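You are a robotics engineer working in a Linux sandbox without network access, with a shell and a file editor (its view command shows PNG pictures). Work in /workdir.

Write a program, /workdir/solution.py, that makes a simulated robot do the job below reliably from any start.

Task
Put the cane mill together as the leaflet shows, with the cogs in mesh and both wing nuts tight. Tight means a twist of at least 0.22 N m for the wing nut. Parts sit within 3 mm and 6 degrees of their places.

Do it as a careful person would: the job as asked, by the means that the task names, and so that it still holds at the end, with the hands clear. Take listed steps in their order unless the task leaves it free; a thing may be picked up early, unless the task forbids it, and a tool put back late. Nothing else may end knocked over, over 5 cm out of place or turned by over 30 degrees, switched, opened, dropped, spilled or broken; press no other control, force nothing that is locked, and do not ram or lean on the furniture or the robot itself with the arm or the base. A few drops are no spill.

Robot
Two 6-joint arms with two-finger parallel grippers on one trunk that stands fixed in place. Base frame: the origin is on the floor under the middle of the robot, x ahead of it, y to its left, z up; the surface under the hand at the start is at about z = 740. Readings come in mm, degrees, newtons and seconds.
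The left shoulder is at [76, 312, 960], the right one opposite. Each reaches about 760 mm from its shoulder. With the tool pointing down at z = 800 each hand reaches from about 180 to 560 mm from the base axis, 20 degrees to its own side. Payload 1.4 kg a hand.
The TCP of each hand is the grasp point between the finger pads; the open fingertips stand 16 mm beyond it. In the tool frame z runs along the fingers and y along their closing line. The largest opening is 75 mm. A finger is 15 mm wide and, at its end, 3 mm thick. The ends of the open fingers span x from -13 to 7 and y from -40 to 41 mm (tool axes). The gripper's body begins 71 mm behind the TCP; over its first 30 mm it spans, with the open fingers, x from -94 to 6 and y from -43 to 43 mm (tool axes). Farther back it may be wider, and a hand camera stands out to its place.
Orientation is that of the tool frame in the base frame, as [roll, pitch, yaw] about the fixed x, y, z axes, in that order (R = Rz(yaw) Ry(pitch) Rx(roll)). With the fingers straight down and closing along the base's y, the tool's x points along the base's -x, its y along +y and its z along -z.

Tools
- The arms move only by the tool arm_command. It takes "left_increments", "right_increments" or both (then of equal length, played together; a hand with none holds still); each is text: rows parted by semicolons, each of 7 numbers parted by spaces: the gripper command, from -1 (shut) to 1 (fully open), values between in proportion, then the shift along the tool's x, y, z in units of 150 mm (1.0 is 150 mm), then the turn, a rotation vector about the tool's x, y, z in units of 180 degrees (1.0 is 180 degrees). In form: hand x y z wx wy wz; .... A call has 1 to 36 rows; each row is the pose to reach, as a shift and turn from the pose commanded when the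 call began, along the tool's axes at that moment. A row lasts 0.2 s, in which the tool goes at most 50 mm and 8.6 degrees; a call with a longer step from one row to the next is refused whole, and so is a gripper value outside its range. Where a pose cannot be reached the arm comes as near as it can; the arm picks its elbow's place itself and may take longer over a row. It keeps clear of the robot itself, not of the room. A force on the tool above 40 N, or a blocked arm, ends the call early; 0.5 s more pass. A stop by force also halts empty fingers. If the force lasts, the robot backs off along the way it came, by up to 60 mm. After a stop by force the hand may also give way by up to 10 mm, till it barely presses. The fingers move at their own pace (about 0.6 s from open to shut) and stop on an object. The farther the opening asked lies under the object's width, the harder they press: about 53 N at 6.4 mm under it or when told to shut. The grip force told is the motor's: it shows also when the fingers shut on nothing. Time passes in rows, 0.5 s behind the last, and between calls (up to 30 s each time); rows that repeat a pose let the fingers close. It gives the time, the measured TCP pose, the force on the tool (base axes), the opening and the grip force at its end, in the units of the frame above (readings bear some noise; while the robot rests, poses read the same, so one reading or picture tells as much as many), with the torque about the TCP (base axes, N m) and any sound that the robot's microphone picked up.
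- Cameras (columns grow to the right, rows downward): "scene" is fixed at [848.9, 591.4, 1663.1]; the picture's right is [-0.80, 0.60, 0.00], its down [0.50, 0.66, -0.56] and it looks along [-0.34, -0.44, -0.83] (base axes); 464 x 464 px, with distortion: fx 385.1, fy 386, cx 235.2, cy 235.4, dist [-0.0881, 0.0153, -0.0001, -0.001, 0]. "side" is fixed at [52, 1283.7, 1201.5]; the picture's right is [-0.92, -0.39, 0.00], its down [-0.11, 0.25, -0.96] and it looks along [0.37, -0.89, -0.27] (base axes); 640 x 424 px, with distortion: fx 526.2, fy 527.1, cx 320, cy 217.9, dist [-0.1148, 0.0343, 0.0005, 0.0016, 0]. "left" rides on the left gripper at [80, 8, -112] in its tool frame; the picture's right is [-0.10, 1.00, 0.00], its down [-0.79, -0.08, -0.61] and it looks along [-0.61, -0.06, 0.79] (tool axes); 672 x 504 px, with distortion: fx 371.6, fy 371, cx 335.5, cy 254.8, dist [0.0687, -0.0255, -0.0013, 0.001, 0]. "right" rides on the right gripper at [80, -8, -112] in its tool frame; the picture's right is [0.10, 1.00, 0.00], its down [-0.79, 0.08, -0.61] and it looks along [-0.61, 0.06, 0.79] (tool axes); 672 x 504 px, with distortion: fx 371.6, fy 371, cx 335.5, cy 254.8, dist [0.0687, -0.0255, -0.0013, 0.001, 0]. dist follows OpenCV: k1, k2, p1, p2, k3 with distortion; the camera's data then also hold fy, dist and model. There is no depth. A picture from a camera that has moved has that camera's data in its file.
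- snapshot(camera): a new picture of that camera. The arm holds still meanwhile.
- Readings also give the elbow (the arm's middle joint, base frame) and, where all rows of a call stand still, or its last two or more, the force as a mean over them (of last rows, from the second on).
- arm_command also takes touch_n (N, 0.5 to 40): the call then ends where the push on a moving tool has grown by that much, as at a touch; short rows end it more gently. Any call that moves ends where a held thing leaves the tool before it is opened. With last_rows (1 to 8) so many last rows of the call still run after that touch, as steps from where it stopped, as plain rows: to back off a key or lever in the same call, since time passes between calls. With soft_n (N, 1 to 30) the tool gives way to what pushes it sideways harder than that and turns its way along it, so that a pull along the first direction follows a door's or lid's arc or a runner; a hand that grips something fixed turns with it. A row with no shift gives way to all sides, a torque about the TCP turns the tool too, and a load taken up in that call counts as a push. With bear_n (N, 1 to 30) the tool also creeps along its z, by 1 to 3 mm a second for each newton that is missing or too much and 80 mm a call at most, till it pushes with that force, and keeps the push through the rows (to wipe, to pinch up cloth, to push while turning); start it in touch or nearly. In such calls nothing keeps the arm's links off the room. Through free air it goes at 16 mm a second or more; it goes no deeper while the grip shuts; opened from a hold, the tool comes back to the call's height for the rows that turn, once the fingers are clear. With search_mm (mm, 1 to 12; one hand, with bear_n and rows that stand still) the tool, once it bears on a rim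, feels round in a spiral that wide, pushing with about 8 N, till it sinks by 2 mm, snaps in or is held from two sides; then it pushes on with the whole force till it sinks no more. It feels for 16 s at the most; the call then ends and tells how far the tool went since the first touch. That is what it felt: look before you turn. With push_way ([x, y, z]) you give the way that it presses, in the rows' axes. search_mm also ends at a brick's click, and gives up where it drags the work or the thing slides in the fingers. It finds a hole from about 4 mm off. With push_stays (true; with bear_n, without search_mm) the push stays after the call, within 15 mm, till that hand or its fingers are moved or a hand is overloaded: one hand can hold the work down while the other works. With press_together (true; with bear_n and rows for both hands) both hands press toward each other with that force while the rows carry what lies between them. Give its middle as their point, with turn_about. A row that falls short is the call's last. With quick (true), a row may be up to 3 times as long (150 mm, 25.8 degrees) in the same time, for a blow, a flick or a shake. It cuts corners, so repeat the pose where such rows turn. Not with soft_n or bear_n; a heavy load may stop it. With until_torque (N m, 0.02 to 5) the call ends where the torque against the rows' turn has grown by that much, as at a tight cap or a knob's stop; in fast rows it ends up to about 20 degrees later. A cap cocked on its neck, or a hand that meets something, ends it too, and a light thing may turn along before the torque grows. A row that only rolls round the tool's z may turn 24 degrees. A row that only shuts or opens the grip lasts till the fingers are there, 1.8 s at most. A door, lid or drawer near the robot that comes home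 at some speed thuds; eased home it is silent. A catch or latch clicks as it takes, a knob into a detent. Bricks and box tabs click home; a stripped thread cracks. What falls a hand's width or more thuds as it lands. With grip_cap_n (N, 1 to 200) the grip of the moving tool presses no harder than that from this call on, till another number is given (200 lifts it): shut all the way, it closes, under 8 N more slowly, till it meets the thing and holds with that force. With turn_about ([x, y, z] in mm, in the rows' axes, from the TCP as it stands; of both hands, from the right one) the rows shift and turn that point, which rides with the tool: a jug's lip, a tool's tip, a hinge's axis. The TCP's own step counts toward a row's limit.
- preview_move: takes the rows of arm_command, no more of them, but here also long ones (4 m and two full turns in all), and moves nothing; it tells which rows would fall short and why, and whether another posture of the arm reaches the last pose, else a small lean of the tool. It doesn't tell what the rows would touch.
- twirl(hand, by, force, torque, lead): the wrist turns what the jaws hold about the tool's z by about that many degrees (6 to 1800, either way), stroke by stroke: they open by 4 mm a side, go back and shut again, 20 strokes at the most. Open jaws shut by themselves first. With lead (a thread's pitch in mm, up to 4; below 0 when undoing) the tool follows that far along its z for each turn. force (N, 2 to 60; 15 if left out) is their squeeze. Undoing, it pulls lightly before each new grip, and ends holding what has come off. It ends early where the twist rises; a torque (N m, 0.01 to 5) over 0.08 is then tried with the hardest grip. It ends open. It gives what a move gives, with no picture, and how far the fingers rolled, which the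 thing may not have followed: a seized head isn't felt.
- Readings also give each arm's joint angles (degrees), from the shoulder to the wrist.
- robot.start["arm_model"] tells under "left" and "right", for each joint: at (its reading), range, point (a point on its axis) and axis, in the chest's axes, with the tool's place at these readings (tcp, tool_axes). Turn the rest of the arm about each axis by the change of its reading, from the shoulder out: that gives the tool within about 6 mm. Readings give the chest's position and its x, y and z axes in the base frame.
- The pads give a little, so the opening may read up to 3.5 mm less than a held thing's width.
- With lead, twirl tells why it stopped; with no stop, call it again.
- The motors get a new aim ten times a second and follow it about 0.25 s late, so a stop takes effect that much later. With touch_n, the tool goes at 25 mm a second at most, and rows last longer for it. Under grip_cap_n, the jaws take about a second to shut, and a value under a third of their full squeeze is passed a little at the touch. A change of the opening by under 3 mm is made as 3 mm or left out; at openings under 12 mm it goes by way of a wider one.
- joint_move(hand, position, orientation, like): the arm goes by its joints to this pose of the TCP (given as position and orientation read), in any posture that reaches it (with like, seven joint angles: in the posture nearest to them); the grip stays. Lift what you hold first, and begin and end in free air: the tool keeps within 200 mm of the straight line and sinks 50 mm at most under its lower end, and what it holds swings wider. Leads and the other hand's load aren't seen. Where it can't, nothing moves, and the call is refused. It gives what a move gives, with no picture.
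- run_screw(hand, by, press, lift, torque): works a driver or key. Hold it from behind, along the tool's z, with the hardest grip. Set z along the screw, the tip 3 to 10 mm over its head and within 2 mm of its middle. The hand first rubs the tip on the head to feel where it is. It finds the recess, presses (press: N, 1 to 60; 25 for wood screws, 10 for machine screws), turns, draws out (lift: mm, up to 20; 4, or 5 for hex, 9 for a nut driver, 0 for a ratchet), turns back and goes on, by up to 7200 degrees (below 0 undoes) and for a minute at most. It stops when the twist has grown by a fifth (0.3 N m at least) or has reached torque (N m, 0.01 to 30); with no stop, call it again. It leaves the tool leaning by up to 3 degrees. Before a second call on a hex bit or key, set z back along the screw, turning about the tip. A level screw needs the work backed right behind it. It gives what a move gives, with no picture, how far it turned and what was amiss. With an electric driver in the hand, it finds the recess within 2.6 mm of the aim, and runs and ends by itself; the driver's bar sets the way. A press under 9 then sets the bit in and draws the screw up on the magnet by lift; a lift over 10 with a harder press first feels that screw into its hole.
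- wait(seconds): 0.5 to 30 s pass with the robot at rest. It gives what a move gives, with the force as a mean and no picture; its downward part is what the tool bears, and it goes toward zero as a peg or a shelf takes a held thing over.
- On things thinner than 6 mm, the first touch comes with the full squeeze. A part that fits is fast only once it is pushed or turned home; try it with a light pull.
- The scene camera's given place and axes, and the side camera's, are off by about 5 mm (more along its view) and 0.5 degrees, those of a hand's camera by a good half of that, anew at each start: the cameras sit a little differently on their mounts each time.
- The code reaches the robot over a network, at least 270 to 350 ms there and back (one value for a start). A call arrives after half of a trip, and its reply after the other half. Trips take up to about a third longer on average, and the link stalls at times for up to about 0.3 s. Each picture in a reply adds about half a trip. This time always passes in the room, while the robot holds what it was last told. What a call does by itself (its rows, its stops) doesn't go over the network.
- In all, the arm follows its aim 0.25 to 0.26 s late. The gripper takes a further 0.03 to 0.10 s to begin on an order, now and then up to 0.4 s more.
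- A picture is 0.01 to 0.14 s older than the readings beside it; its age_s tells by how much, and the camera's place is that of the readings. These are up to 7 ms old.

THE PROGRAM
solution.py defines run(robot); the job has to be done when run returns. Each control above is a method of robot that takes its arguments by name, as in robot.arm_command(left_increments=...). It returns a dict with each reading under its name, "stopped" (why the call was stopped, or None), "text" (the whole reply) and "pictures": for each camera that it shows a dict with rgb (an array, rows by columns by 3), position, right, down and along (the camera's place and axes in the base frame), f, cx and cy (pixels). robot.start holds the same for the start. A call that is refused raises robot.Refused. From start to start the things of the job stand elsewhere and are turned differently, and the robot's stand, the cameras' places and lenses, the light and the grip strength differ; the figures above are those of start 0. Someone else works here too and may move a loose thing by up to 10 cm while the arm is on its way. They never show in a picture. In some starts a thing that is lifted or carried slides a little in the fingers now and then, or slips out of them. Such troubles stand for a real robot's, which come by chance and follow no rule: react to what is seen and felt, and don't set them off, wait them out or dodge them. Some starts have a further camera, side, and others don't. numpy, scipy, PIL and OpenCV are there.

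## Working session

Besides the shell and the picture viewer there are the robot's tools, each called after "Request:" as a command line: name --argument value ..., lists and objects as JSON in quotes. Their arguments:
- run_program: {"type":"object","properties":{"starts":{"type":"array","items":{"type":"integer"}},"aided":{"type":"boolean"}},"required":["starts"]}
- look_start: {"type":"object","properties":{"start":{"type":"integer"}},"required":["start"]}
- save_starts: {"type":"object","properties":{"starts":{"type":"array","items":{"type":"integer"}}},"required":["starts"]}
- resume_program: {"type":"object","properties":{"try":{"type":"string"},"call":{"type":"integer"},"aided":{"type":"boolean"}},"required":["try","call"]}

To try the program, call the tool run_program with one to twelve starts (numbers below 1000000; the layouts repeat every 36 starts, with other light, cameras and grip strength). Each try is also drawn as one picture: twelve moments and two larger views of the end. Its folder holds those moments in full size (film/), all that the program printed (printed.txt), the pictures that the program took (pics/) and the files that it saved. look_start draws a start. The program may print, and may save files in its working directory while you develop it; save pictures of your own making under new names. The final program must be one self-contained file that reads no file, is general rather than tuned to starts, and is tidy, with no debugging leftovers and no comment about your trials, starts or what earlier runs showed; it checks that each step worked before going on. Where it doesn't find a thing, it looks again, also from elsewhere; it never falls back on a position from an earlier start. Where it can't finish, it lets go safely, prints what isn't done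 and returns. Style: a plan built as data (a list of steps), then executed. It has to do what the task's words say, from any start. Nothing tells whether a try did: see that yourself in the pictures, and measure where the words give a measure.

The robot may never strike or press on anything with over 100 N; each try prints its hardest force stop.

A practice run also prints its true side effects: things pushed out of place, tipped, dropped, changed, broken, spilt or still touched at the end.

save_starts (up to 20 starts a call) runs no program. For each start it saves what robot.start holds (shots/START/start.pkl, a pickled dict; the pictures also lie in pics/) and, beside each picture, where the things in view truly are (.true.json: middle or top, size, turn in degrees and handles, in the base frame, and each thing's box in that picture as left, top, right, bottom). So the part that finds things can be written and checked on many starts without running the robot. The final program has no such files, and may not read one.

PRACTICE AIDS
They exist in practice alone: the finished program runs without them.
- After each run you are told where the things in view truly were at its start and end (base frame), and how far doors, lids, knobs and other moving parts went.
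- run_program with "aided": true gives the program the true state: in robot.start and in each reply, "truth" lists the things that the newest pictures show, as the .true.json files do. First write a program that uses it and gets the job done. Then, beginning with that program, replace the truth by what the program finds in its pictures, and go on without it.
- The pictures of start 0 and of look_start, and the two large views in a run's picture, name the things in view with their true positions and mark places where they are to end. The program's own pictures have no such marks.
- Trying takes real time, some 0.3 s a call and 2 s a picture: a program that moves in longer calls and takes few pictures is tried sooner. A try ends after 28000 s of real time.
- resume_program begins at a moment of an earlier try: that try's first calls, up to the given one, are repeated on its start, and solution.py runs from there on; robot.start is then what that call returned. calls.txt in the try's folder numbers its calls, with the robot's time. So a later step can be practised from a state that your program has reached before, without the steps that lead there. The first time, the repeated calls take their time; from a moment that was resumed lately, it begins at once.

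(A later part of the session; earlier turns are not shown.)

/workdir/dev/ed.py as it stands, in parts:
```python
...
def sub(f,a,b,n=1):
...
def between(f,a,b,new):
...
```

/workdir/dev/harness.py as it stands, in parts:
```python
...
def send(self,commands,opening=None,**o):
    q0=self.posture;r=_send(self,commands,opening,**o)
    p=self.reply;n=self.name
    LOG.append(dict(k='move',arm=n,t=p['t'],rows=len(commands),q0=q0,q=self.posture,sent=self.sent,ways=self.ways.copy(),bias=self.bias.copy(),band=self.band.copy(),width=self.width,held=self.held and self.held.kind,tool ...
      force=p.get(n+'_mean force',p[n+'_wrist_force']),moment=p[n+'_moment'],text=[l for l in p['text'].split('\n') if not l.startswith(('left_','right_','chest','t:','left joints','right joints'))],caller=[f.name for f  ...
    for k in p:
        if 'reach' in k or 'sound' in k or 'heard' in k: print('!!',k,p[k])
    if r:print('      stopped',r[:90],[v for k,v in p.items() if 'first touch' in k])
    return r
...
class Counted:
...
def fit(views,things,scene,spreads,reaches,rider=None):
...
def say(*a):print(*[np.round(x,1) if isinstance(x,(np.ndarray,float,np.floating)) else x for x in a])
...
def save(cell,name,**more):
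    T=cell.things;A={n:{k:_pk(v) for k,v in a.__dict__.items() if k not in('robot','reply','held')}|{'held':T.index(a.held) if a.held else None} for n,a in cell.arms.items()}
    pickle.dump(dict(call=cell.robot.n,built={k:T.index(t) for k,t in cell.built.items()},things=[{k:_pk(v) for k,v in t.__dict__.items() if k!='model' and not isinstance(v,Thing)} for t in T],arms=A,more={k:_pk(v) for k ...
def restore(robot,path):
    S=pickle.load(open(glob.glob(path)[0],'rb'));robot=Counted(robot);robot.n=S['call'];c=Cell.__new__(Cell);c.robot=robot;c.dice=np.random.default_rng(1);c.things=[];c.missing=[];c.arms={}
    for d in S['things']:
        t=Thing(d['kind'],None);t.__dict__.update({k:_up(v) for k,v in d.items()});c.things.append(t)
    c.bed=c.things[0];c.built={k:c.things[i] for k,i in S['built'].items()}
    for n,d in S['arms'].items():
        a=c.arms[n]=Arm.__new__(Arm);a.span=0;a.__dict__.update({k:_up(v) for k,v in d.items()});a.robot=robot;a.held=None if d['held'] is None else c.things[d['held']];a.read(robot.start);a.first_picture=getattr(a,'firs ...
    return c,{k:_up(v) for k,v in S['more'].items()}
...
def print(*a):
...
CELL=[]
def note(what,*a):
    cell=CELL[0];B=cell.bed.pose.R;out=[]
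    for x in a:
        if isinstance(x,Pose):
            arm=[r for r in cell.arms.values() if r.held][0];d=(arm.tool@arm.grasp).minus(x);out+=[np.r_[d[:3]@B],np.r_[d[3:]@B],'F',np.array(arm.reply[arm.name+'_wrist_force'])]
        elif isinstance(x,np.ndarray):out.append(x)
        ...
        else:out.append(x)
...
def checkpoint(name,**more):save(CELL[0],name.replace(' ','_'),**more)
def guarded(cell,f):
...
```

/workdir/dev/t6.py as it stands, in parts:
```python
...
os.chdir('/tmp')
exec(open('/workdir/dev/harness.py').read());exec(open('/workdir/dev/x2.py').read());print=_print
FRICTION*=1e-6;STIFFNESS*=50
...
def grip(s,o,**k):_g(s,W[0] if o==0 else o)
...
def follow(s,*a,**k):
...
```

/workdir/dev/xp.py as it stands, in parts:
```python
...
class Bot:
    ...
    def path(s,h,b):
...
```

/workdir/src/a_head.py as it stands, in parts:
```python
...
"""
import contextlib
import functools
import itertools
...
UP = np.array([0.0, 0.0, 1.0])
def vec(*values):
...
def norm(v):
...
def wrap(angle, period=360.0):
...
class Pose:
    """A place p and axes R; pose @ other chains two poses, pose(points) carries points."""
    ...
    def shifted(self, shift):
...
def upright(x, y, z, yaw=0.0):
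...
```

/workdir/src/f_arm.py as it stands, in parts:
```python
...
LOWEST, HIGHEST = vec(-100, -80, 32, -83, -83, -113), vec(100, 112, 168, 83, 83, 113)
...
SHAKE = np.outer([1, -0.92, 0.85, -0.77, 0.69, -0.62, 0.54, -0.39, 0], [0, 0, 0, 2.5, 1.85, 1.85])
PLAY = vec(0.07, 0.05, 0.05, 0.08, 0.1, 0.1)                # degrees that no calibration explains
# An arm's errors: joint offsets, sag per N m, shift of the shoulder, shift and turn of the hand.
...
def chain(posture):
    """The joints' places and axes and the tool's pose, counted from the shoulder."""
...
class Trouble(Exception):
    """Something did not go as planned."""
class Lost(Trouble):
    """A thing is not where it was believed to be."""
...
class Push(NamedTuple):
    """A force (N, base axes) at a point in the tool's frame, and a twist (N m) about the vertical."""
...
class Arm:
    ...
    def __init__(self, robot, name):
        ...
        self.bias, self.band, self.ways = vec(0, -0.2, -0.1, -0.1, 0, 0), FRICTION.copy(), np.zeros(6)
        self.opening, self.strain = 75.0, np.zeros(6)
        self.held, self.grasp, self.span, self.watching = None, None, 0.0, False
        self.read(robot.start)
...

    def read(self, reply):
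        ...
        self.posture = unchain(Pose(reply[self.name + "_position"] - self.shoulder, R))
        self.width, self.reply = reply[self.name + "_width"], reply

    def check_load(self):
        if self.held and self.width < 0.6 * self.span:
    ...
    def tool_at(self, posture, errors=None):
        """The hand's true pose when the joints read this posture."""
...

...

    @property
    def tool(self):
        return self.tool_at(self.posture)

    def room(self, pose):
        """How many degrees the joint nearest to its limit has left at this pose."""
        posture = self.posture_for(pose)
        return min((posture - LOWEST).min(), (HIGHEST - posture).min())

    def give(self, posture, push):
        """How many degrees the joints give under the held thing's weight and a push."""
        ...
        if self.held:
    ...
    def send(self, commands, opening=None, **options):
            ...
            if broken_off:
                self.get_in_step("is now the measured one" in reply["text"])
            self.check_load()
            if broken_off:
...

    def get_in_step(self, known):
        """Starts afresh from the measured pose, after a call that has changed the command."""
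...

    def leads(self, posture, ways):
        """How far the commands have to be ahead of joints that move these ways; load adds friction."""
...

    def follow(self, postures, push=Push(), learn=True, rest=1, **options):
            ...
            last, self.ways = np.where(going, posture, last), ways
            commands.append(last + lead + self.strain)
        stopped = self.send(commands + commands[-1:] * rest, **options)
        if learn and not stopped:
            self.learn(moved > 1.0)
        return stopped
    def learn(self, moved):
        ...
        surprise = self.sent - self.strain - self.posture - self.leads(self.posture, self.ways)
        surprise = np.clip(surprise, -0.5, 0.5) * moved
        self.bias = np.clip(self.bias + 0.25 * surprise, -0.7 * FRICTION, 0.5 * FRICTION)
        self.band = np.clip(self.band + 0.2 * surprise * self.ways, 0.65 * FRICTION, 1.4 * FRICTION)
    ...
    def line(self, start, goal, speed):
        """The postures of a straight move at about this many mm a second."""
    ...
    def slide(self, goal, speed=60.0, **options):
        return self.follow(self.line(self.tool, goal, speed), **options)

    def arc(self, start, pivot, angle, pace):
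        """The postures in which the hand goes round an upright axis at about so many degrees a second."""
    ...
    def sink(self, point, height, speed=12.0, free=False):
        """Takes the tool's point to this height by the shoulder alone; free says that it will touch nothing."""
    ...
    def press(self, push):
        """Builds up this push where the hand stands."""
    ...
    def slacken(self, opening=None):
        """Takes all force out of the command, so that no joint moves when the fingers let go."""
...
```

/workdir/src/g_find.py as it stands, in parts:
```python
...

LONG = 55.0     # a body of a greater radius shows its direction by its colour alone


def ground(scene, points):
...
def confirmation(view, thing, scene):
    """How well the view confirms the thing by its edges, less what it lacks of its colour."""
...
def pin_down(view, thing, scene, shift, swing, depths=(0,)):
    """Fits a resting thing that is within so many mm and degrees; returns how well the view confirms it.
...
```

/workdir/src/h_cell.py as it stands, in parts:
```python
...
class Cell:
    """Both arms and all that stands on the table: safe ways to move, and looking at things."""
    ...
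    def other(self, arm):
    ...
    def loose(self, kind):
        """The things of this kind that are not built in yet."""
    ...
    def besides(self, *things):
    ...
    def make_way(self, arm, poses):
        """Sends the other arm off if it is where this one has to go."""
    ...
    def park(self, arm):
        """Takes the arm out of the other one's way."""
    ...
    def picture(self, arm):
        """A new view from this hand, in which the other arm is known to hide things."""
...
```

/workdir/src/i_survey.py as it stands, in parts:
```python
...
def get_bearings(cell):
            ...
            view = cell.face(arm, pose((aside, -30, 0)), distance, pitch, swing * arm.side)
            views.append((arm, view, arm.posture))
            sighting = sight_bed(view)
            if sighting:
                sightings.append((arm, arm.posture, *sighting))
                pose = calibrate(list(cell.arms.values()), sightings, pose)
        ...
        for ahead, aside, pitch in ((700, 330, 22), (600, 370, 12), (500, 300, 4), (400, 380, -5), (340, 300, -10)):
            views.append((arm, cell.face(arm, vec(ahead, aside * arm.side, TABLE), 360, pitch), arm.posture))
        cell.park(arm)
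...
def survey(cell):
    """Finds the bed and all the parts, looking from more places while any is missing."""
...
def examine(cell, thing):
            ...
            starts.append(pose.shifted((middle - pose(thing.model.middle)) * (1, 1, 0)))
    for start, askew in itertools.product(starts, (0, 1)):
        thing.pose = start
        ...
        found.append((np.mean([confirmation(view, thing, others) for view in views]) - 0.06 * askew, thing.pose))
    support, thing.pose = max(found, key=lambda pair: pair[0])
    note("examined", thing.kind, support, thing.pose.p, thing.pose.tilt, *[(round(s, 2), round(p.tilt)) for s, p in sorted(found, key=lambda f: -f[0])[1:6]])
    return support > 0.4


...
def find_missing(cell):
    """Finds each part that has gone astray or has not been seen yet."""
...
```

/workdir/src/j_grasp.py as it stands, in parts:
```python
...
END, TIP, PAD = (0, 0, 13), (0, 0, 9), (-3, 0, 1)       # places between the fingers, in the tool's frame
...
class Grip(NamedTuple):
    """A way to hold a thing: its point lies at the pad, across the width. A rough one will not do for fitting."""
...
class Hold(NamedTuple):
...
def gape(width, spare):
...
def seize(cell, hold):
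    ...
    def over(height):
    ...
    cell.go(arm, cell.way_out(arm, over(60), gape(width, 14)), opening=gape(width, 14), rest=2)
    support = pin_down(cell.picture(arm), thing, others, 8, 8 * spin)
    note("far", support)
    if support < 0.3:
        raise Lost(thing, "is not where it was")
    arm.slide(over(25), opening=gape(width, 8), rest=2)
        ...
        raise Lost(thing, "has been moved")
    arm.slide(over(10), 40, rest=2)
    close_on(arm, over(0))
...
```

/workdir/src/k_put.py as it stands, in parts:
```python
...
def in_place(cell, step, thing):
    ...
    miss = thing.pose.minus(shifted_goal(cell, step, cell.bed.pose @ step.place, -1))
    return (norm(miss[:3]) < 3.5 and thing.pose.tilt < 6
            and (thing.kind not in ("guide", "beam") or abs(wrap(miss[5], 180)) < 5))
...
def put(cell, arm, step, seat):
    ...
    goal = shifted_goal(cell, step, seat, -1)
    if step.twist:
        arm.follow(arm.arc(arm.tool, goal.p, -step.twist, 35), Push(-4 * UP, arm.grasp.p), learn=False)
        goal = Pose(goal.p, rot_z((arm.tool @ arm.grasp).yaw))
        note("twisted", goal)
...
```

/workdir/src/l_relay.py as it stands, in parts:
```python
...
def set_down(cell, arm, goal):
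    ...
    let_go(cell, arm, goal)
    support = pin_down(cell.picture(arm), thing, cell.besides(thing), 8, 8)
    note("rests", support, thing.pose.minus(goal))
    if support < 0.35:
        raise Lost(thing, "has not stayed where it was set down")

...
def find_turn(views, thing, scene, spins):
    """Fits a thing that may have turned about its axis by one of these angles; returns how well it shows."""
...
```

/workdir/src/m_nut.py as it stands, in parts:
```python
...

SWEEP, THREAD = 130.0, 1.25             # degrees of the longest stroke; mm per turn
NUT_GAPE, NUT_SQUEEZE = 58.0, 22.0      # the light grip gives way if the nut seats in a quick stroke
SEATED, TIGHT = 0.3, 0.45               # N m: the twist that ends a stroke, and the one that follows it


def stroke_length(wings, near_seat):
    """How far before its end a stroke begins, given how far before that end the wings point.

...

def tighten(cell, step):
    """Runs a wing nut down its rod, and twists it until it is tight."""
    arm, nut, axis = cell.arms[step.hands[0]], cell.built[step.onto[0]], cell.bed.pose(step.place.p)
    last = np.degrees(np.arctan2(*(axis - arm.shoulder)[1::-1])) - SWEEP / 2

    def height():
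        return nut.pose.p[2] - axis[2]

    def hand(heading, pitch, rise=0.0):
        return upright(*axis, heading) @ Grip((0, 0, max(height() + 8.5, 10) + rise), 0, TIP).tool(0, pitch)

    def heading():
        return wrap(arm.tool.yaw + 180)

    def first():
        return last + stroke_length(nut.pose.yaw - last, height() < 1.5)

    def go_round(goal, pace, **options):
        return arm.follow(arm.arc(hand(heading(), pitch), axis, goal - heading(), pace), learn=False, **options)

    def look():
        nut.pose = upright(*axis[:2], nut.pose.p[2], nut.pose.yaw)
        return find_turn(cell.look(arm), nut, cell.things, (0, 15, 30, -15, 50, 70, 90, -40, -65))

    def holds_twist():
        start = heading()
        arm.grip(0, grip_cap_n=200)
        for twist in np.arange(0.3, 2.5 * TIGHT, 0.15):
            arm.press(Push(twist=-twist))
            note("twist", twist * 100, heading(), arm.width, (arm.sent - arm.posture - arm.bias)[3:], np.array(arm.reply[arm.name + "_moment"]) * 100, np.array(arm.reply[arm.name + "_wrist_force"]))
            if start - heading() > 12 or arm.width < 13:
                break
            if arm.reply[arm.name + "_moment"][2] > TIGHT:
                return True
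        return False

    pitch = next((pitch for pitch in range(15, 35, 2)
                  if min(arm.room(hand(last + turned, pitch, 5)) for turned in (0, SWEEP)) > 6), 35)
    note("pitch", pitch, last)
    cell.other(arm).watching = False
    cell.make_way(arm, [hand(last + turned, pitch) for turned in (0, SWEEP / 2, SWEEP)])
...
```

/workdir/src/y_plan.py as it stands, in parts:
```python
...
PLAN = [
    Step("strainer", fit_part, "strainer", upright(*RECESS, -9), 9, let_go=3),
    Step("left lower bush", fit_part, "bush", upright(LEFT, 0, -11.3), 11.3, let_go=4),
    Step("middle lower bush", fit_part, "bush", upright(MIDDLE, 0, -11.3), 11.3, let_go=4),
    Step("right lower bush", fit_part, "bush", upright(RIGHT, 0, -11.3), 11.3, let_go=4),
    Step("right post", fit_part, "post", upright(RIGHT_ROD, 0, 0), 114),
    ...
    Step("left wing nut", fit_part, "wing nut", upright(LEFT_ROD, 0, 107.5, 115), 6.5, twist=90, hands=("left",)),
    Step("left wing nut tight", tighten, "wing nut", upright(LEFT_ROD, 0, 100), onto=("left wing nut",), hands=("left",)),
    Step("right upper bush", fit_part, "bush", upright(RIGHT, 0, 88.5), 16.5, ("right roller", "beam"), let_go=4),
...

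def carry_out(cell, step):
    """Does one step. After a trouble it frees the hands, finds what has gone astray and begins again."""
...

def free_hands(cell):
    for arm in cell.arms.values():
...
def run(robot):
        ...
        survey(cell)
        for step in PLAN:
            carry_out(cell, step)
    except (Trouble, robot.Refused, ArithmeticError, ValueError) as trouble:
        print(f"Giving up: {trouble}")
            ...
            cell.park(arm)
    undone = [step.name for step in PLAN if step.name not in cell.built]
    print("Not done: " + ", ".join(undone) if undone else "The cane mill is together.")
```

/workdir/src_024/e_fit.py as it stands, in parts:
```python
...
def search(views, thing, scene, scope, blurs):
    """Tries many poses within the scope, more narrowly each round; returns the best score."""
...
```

```bash
cd /workdir/dev; cat > /tmp/e3.py <<'E'
import sys;sys.path.insert(0,'/workdir/dev')
from ed import *
f='src/f_arm.py'
sub(f,'''                self.get_in_step("is now the measured one" in reply["text"])
''','''                self.get_in_step()
''')
between(f,'    def get_in_step(self, known):','    def leads(','''    def get_in_step(self):
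        """Commands the pose in which the arm stands, after a call that has left its command unknown."""
        self.ways, self.strain = np.zeros(6), self.give(self.posture, Push())
        self.sent = np.clip(self.posture + self.bias + self.strain, LOWEST - 5, HIGHEST + 1)
        pose = chain(self.sent)[2].shifted(self.shoulder)
        with contextlib.suppress(self.robot.Refused):
            self.read(self.robot.joint_move(
                hand=self.name, position=list(pose.p), like=self.reply[self.name + "_joint angles"],
                orientation=list(Rotation.from_matrix(pose.R).as_euler("xyz", degrees=True))))

''')
sub(f,'np.clip(self.posture + self.bias + self.strain, LOWEST - 5, HIGHEST + 1)','np.clip(self.posture + self.bias + self.strain, LOWEST - 5, HIGHEST)')
sub(f,'''        surprise = np.clip(surprise, -0.5, 0.5) * moved
''','''        if (np.abs(surprise) > self.band + 1.5).any():
            return self.get_in_step()
        surprise = np.clip(surprise, -0.5, 0.5) * moved
''')
sub(f,'''        self.width, self.reply = reply[self.name + "_width"], reply
''','''        self.width, self.reply = reply[self.name + "_width"], reply
        self.swing = np.clip(self.swing, self.posture[0] - BACKLASH, self.posture[0] + BACKLASH)
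''')
sub(f,'''        self.opening, self.strain = 75.0, np.zeros(6)
''','''        self.opening, self.strain, self.swing = 75.0, np.zeros(6), 0.0
''')
sub(f,'''    @property
    def tool(self):
        return self.tool_at(self.posture)
''','''    @property
    def stand(self):
        """The posture, with the first joint where its backlash has left it."""
        return np.r_[self.swing, self.posture[1:]]

    @property
    def tool(self):
        return self.tool_at(self.stand)
''')
sub(f,'''            commands.append(last + lead + self.strain)
''','''            commands.append(last + lead + self.strain)
            if abs(posture[0] - postures[-1][0]) > 3 * BACKLASH:
                self.swing = posture[0]
''')
sub(f,'''PLAY = vec(0.07,''','''BACKLASH = 0.11                                             # degrees that the first joint lags behind its reading
PLAY = vec(0.07,''')
sub(f,'''start = self.tool''','''start = self.tool''') if 0 else 0
sub(f,'''        return self.follow(self.line(self.tool, goal, speed), **options)''','''        return self.follow(self.line(self.tool_at(self.posture), goal, speed), **options)''')
f='src/i_survey.py'
sub(f,'views.append((arm, view, arm.posture))','views.append((arm, view, arm.stand))')
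sub(f,'sightings.append((arm, arm.posture, *sighting))','sightings.append((arm, arm.stand, *sighting))')
sub(f,'360, pitch), arm.posture))','360, pitch), arm.stand))')
between(f,'    for start, askew in itertools.product(starts, (0, 1)):','    support, thing.pose = max(found','''    second = views[1].pose
    for start, askew in itertools.product(starts, (0, 1)):
        thing.pose, views[1].pose = start, second
        search(views, thing, others, loose(12, 12, 4 + 8 * askew, 12 * askew, 12 * askew, 15), (10, 6, 4, 2))
        fit(views, [thing], others, {thing: loose(3, 3, 3, *[0.3 + 6 * askew] * 2, 6), views[1]: loose(2, 2, 2, 0, 0, 0)},
            (6, 4, 3, 2, 1.5, 1, 1))
        found.append((np.mean([confirmation(view, thing, others) for view in views]) - 0.06 * askew, thing.pose))
''')
sub(f,'    return support > 0.4\n','    return support > 0.36\n')
f='src/j_grasp.py'
between(f,'    support = pin_down(cell.picture(arm), thing, others, 8, 8 * spin)','    arm.slide(over(10), 40','''    support = pin_down(cell.picture(arm), thing, others, 8, 8 * spin, DEPTHS)
    note("far", support, thing.pose.p)
    if support < 0.27:
        raise Lost(thing, "is not where it was")
    arm.slide(over(25), opening=gape(width, 8), rest=2)
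    nearer = pin_down(cell.picture(arm), thing, others, 4, 3 * spin, DEPTHS[:3])
    note("near", nearer, thing.pose.p)
    if nearer < 0.45 * support:
        raise Lost(thing, "has been moved")
''')
sub('src/g_find.py','LONG = 55.0     # a body of a greater radius shows its direction by its colour alone\n','''LONG = 55.0                     # a body of a greater radius shows its direction by its colour alone
DEPTHS = (0, -5, 5, -11, 11)    # how much farther from a hand's camera a thing may be than it is thought
''')
sub('src/l_relay.py','support = pin_down(cell.picture(arm), thing, cell.besides(thing), 8, 8)','support = pin_down(cell.picture(arm), thing, cell.besides(thing), 8, 8, DEPTHS)')
sub('src/l_relay.py','    if support < 0.35:\n        raise Lost(thing, "has not stayed','    if support < 0.3:\n        raise Lost(thing, "has not stayed')
f='src/k_put.py'
sub(f,'''    return (norm(miss[:3]) < 3.5 and''','''    if step.twist:
        miss[2] = max(miss[2], 0) if miss[2] > -10 else miss[2]
    return (norm(miss[:3]) < 3.5 and''')
f='src/m_nut.py'
between(f,'SWEEP, THREAD','def stroke_length','''SWEEP, THREAD = 130.0, 1.25             # degrees of the longest stroke; mm per turn
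NUT_GAPE, NUT_SQUEEZE = 58.0, 16.0      # the light grip gives way if the nut seats in a quick stroke
WING_PLAY = 23.0                        # degrees that the wings can turn between fingers that hold the hub
SEATED, TIGHT = 0.3, 0.5                # N m as read, with friction: the twist that ends a stroke, and the last one


''')
between(f,'def tighten(cell, step):',None,'''def tighten(cell, step):
    """Runs a wing nut down its rod, and twists it until it is tight."""
    arm, nut, axis = cell.arms[step.hands[0]], cell.built[step.onto[0]], cell.bed.pose(step.place.p)
    middle = np.degrees(np.arctan2(*(axis - arm.shoulder)[1::-1]))
    last, near_seat = middle - SWEEP / 2, False

    def height():
        return nut.pose.p[2] - axis[2]

    def hand(heading, rise=0.0):
        return upright(*axis, heading) @ Grip((0, 0, max(height() + 8.5, 10) + rise), 0, TIP).tool(0, pitch)

    def heading():
        return wrap(arm.tool.yaw + 180)

    def first():
        return last + stroke_length(nut.pose.yaw - last, near_seat)

    def twist():
        return arm.reply[arm.name + "_moment"][2]

    def go_round(goal, pace, **options):
        return arm.follow(arm.arc(hand(heading()), axis, goal - heading(), pace), learn=False, **options)

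    def look():
        nut.pose = upright(*axis[:2], nut.pose.p[2], nut.pose.yaw)
        support = find_turn(cell.look(arm), nut, cell.things, (0, 15, 30, -15, 50, 70, 90, -40, -65))
        note("nut", support, nut.pose.p - axis, nut.pose.yaw, heading(), arm.tool(TIP) - axis)
        if support < 0.15:
            arm.slide(hand(middle, 30), 50, learn=False)
            raise Lost(nut, "is not to be seen on its rod")

    def stroke():
        """Turns the gripped nut to the end of the sweep; tells whether it has come to resist."""
        start, ahead = heading(), wrap(nut.pose.yaw - heading(), 180)
        ahead = ahead if arm.width > 39 else np.clip(ahead, -WING_PLAY, WING_PLAY)
        stopped = go_round(last, 14 if near_seat else 55, until_torque=SEATED, quick=not near_seat)
        nut.pose = upright(*nut.pose.p + UP * (heading() - start) * THREAD / 360, heading() + ahead)
        note("stroke", start, ahead, heading(), arm.width, twist() * 100, stopped and stopped[20:70])
        return "torque" in (stopped or "") or twist() > TIGHT

    def holds_twist():
        arm.slacken()
        arm.grip(0, grip_cap_n=200)
        start = heading()
        for asked in np.arange(0.6, 2.5, 0.25) * TIGHT:
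            arm.press(Push(twist=-asked))
            note("twist", asked * 100, heading(), arm.width, (arm.sent - arm.posture - arm.bias)[3:], np.array(arm.reply[arm.name + "_moment"]) * 100, np.array(arm.reply[arm.name + "_wrist_force"]))
            if start - heading() > 12 or arm.width < 13:
                break
            if twist() > TIGHT:
                return True
        return False

    for pitch in range(15, 37, 2):
        if min(arm.room(hand(last + turned, 5)) for turned in (0, SWEEP)) > 6:
            break
    note("pitch", pitch, last)
    cell.other(arm).watching = False
    cell.make_way(arm, [hand(last + turned) for turned in (0, SWEEP / 2, SWEEP)])
    cell.go(arm, hand(middle, 35), opening=NUT_GAPE, rest=2)
    look()
    arm.slide(hand(middle), 30, learn=False)
    for _ in range(36):
        go_round(first(), 70, quick=True, rest=2)
        look()
        near_seat = near_seat or height() < 1.5
        if abs(first() - heading()) > 5:
            go_round(first(), 60)
        if abs(hand(0)(TIP)[2] - arm.tool(TIP)[2]) > 3:
            arm.sink(TIP, hand(0)(TIP)[2], 25)
        arm.grip(0, grip_cap_n=NUT_SQUEEZE)
        note("gripped", arm.width)
        askew = 19 < arm.width < 39
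        resists = askew or stroke()
        near_seat, tight = near_seat or resists, resists and not askew and height() < 4 and holds_twist()
        arm.slacken(NUT_GAPE)
        if tight:
            break
    go_round(middle, 70)
    arm.slide(hand(middle, 35), 50, learn=False)
    if not tight:
        raise Trouble("the wing nut does not get tight")
    return nut


''')
f='src/y_plan.py'
between(f,'def carry_out(cell, step):','def free_hands','''def undone(cell):
    return [step for step in PLAN if step.name not in cell.built]


def carry_out(cell, step):
    """Tries one step. After a trouble it frees the hands; a step whose part has gone astray counts as not done."""
    try:
        find_missing(cell)
        cell.built[step.name] = step.work(cell, step)
    except (Trouble, cell.robot.Refused) as trouble:
        print(f"{step.name}: {trouble}")
        if isinstance(trouble, Lost):
            cell.things.remove(trouble.thing)
            cell.missing.append(trouble.thing)
            cell.built = {name: thing for name, thing in cell.built.items() if thing is not trouble.thing}
        free_hands(cell)


def assemble(cell):
    """Works through the plan, always at its first step that is not done."""
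    tries = collections.Counter()
    while undone(cell):
        step = undone(cell)[0]
        tries[step.name] += 1
        if tries[step.name] > 7:
            raise Trouble(f"the step '{step.name}' keeps failing")
        note(step.name)
        carry_out(cell, step)
        checkpoint(step.name)


''')
sub(f,'''        for step in PLAN:
            carry_out(cell, step)
''','''        assemble(cell)
''')
sub(f,'''    undone = [step.name for step in PLAN if step.name not in cell.built]
    print("Not done: " + ", ".join(undone) if undone else "The cane mill is together.")''','''    print("Not done: " + ", ".join(step.name for step in undone(cell)) if undone(cell) else "The cane mill is together.")''')
sub('src/a_head.py','import contextlib\n','import collections\nimport contextlib\n')
sub('dev/harness.py',"a.span=0;","a.span=0;a.swing=0.;")
sub('dev/harness.py',"if k not in('robot','reply','held')","if k not in('robot','reply','held','first_picture')")
sub('dev/harness.py',"    cell=CELL[0];B=cell.bed.pose.R;out=[]","    cell=CELL[0];B=cell.bed.pose.R if cell.bed else np.eye(3);out=[]")
E
python3 /tmp/e3.py; cat > x2.py <<'E'
STEP={s.name:s for s in PLAN}
def steps(cell,first=None,last=None):
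    N=[s.name for s in PLAN]
    for step in PLAN[N.index(first) if first else 0:N.index(last)+1 if last else None]:
        if step.name in cell.built:continue
        say(step.name);carry_out(cell,step);checkpoint(step.name)
def strip_test(cell):
    global TIGHT,note
    TIGHT=1.3;n0=note;seen=[]
    def note(what,*a):
        n0(what,*a)
        if what=='twist':seen.append(1);print('      ',[l for l in cell.arms['left'].reply['text'].split('\n') if not l.startswith(('left_','right_','chest','t:','left joints','right joints'))])
        if what=='nut' and seen:raise Trouble('test over')
    try:tighten(cell,STEP['left wing nut tight'])
    except Trouble as t:say(t)
    cell.arms['left'].slacken(58);cell.arms['left'].slide(cell.arms['left'].tool.shifted(UP*35),50,learn=False)
def finish(cell):
    free_hands(cell)
    for a in cell.arms.values():cell.park(a)
_carry=carry_out
def carry_out(cell,step):
    if max(r.reply['t'] for r in cell.arms.values())>LIMIT:raise Trouble('practice time is up')
    _carry(cell,step)
LIMIT=2300
def full(robot,after=None):
    cell=Cell(Counted(robot));guarded(cell,lambda:(survey(cell),checkpoint('survey'),assemble(cell),after and after(cell),finish(cell)))
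E
grep -n "def joint_move" fake.py || cat >> fake.py <<'E'

    def joint_move(s,hand,position,orientation,like):
        s.cmd[hand]=Pose(position,Rotation.from_euler('xyz',orientation,degrees=True).as_matrix());s.r[hand+'_position']=position;s.r[hand+'_orientation']=orientation;return dict(s.r)
E
timeout 500 python3 t6.py 12 15 16 17  2>&1 | cut -c1-150 | tail -70
```

```text
    80 0 staged [ 0.9 -0.3 28.5] [-0.  -0.  -0.1] F [ 0.3 -0.5  1. ]
    83 0 looked [ 0.9 -0.3 16.3] [-0.   0.  -0.1] F [ 0.3 -0.5  1. ]
    84 0 aimed 0.0 0.0 [ 0.5  1.4 16.5] [ 0.4  0.2 -0. ] F [ 0.3 -0.5  1. ]
    85 0 sunk [-0.1 -0.3  3.6] [-1.1  0.7 -0. ] F [ 0.3 -0.5  1. ]
    86 0 pressed [-0.3 -0.9 -0.4] [-1.6  0.8 -0. ] F [ 0.3 -0.5  1. ]
    87 0 twisted [-0.1 -0.1 -0.7] [ 0.8  1.6 -0. ] F [ 0.3 -0.5  1. ]
    91 0 left [0. 0. 0. 0. 0. 0.] 0.7 0.6 0.6 0.6 0.6 0.6
left wing nut tight
    91 0 pitch 15 -82.8
    95 0 nut 0.7 [0.  0.  7.5] 114.9 -17.7 [ 0.3  1.1 50.9]
    98 0 nut 0.7 [0.  0.  7.5] 114.9 47.3 [ 0.3  1.1 16. ]
    99 0 gripped 16.4
    100 0 stroke 47.3 23.0 -82.9 16.4 0.0 None
    103 0 nut 0.7 [0. 0. 7.] -59.9 47.3 [ 0.3  1.1 15.5]
    104 0 gripped 16.4
    105 0 stroke 47.3 23.0 -82.9 16.4 0.0 None
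    108 0 nut 0.7 [0.  0.  6.6] -59.9 47.3 [ 0.3  1.1 15.1]
    109 0 gripped 16.4
    110 0 stroke 47.3 23.0 -82.9 16.4 0.0 None
    113 0 nut 0.7 [0.  0.  6.1] -59.9 47.3 [ 0.3  1.1 14.6]
    114 0 gripped 16.4
    115 0 stroke 47.3 23.0 -82.9 16.4 0.0 None
    118 0 nut 0.7 [0.  0.  5.7] -59.9 47.3 [ 0.3  1.1 14.2]
    119 0 gripped 16.4
    120 0 stroke 47.3 23.0 -82.9 16.4 0.0 None
    123 0 nut 0.7 [0.  0.  5.2] -59.9 47.3 [ 0.3  1.1 13.7]
    124 0 gripped 16.4
    125 0 stroke 47.3 23.0 -82.9 16.4 0.0 None
    128 0 nut 0.7 [0.  0.  4.8] -59.9 47.3 [ 0.3  1.1 13.3]
    129 0 gripped 16.4
    130 0 stroke 47.3 23.0 -82.9 16.4 0.0 None
    133 0 nut 0.7 [0.  0.  4.3] -59.9 47.3 [ 0.3  1.1 12.8]
    134 0 gripped 16.4
    135 0 stroke 47.3 23.0 -82.9 16.4 0.0 None
    138 0 nut 0.7 [0.  0.  3.9] -59.9 47.3 [ 0.3  1.1 12.4]
    139 0 gripped 16.4
    140 0 stroke 47.3 23.0 -82.9 16.4 0.0 None
    143 0 nut 0.7 [0.  0.  3.4] -59.9 47.3 [ 0.3  1.1 11.9]
    144 0 gripped 16.4
    145 0 stroke 47.3 23.0 -82.9 16.4 0.0 None
    148 0 nut 0.7 [0. 0. 3.] -59.9 47.3 [ 0.3  1.1 11.5]
    149 0 gripped 16.4
    150 0 stroke 47.3 23.0 -82.9 16.4 0.0 None
    153 0 nut 0.7 [0.  0.  2.5] -59.9 47.3 [ 0.3  1.1 11. ]
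    154 0 gripped 16.4
    155 0 stroke 47.3 23.0 -82.9 16.4 0.0 None
    158 0 nut 0.7 [0.  0.  2.1] -59.9 47.3 [ 0.3  1.1 10.6]
    159 0 gripped 16.4
    160 0 stroke 47.3 23.0 -82.9 16.4 0.0 None
    163 0 nut 0.7 [0.  0.  1.6] -59.9 47.3 [ 0.3  1.1 10.1]
    164 0 gripped 16.4
    165 0 stroke 47.3 23.0 -82.9 16.4 0.0 None
    168 0 nut 0.7 [0.  0.  1.2] -59.9 47.3 [ 0.3  1.1 10. ]
    170 0 gripped 16.4
    172 0 stroke 36.2 23.0 -83.0 16.4 0.0 torque
    174 0 twist 30.0 -83.0 16.4 [ 0. -0. -0.] [ 0.  0. 30.] [ 0.3 -0.5  1. ]
    174 0 twist 42.5 -83.0 16.4 [ 0. -0. -0.] [ 0.   0.  42.5] [ 0.3 -0.5  1. ]
    174 0 twist 55.0 -83.0 16.4 [ 0. -0. -0.] [ 0.  0. 55.] [ 0.3 -0.5  1. ]
right upper bush
    177 0 plan True left 6.9 [ 4.3 -2.5 -8.7] 0.0 0.0 17.0
    179 0 far 1 [457. 397. 740.]
    181 0 near 1 [457. 397. 740.]
    187 0 took 28.0 [ 0.3 -0.5  1. ] [ 0.  -0.1  0.4]
    191 0 staged [-0.8  0.5 38.5] [-0.  -0.   0.1] F [ 0.3 -0.5  1. ]
    194 0 looked [-0.8  0.5 26.5] [-0.  -0.   0.1] F [ 0.3 -0.5  1. ] [0. 0. 0. 0. 0. 0.] [0. 0. 0. 0. 0. 0.]
    195 0 aimed 0.0 3.0 [ 0.8  1.2 27. ] [ 0.1 -0.4 -0. ] F [ 0.3 -0.5  1. ]
    196 0 sunk [-0.2 -0.3 13.6] [-1.1  0.4 -0. ] F [ 0.3 -0.5  1. ]
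    197 0 pressed [-0.6 -0.8  9.6] [-1.4  0.6 -0. ] F [ 0.3 -0.5  1. ]
    198 0 home [-1.   0.4  0.6] [-0.1  0.   0.1] F [ 0.3 -0.5  1. ]
    202 0 left [0. 0. 0. 0. 0. 0.] 0.7 0.6 0.6 0.6 0.6 0.6
```

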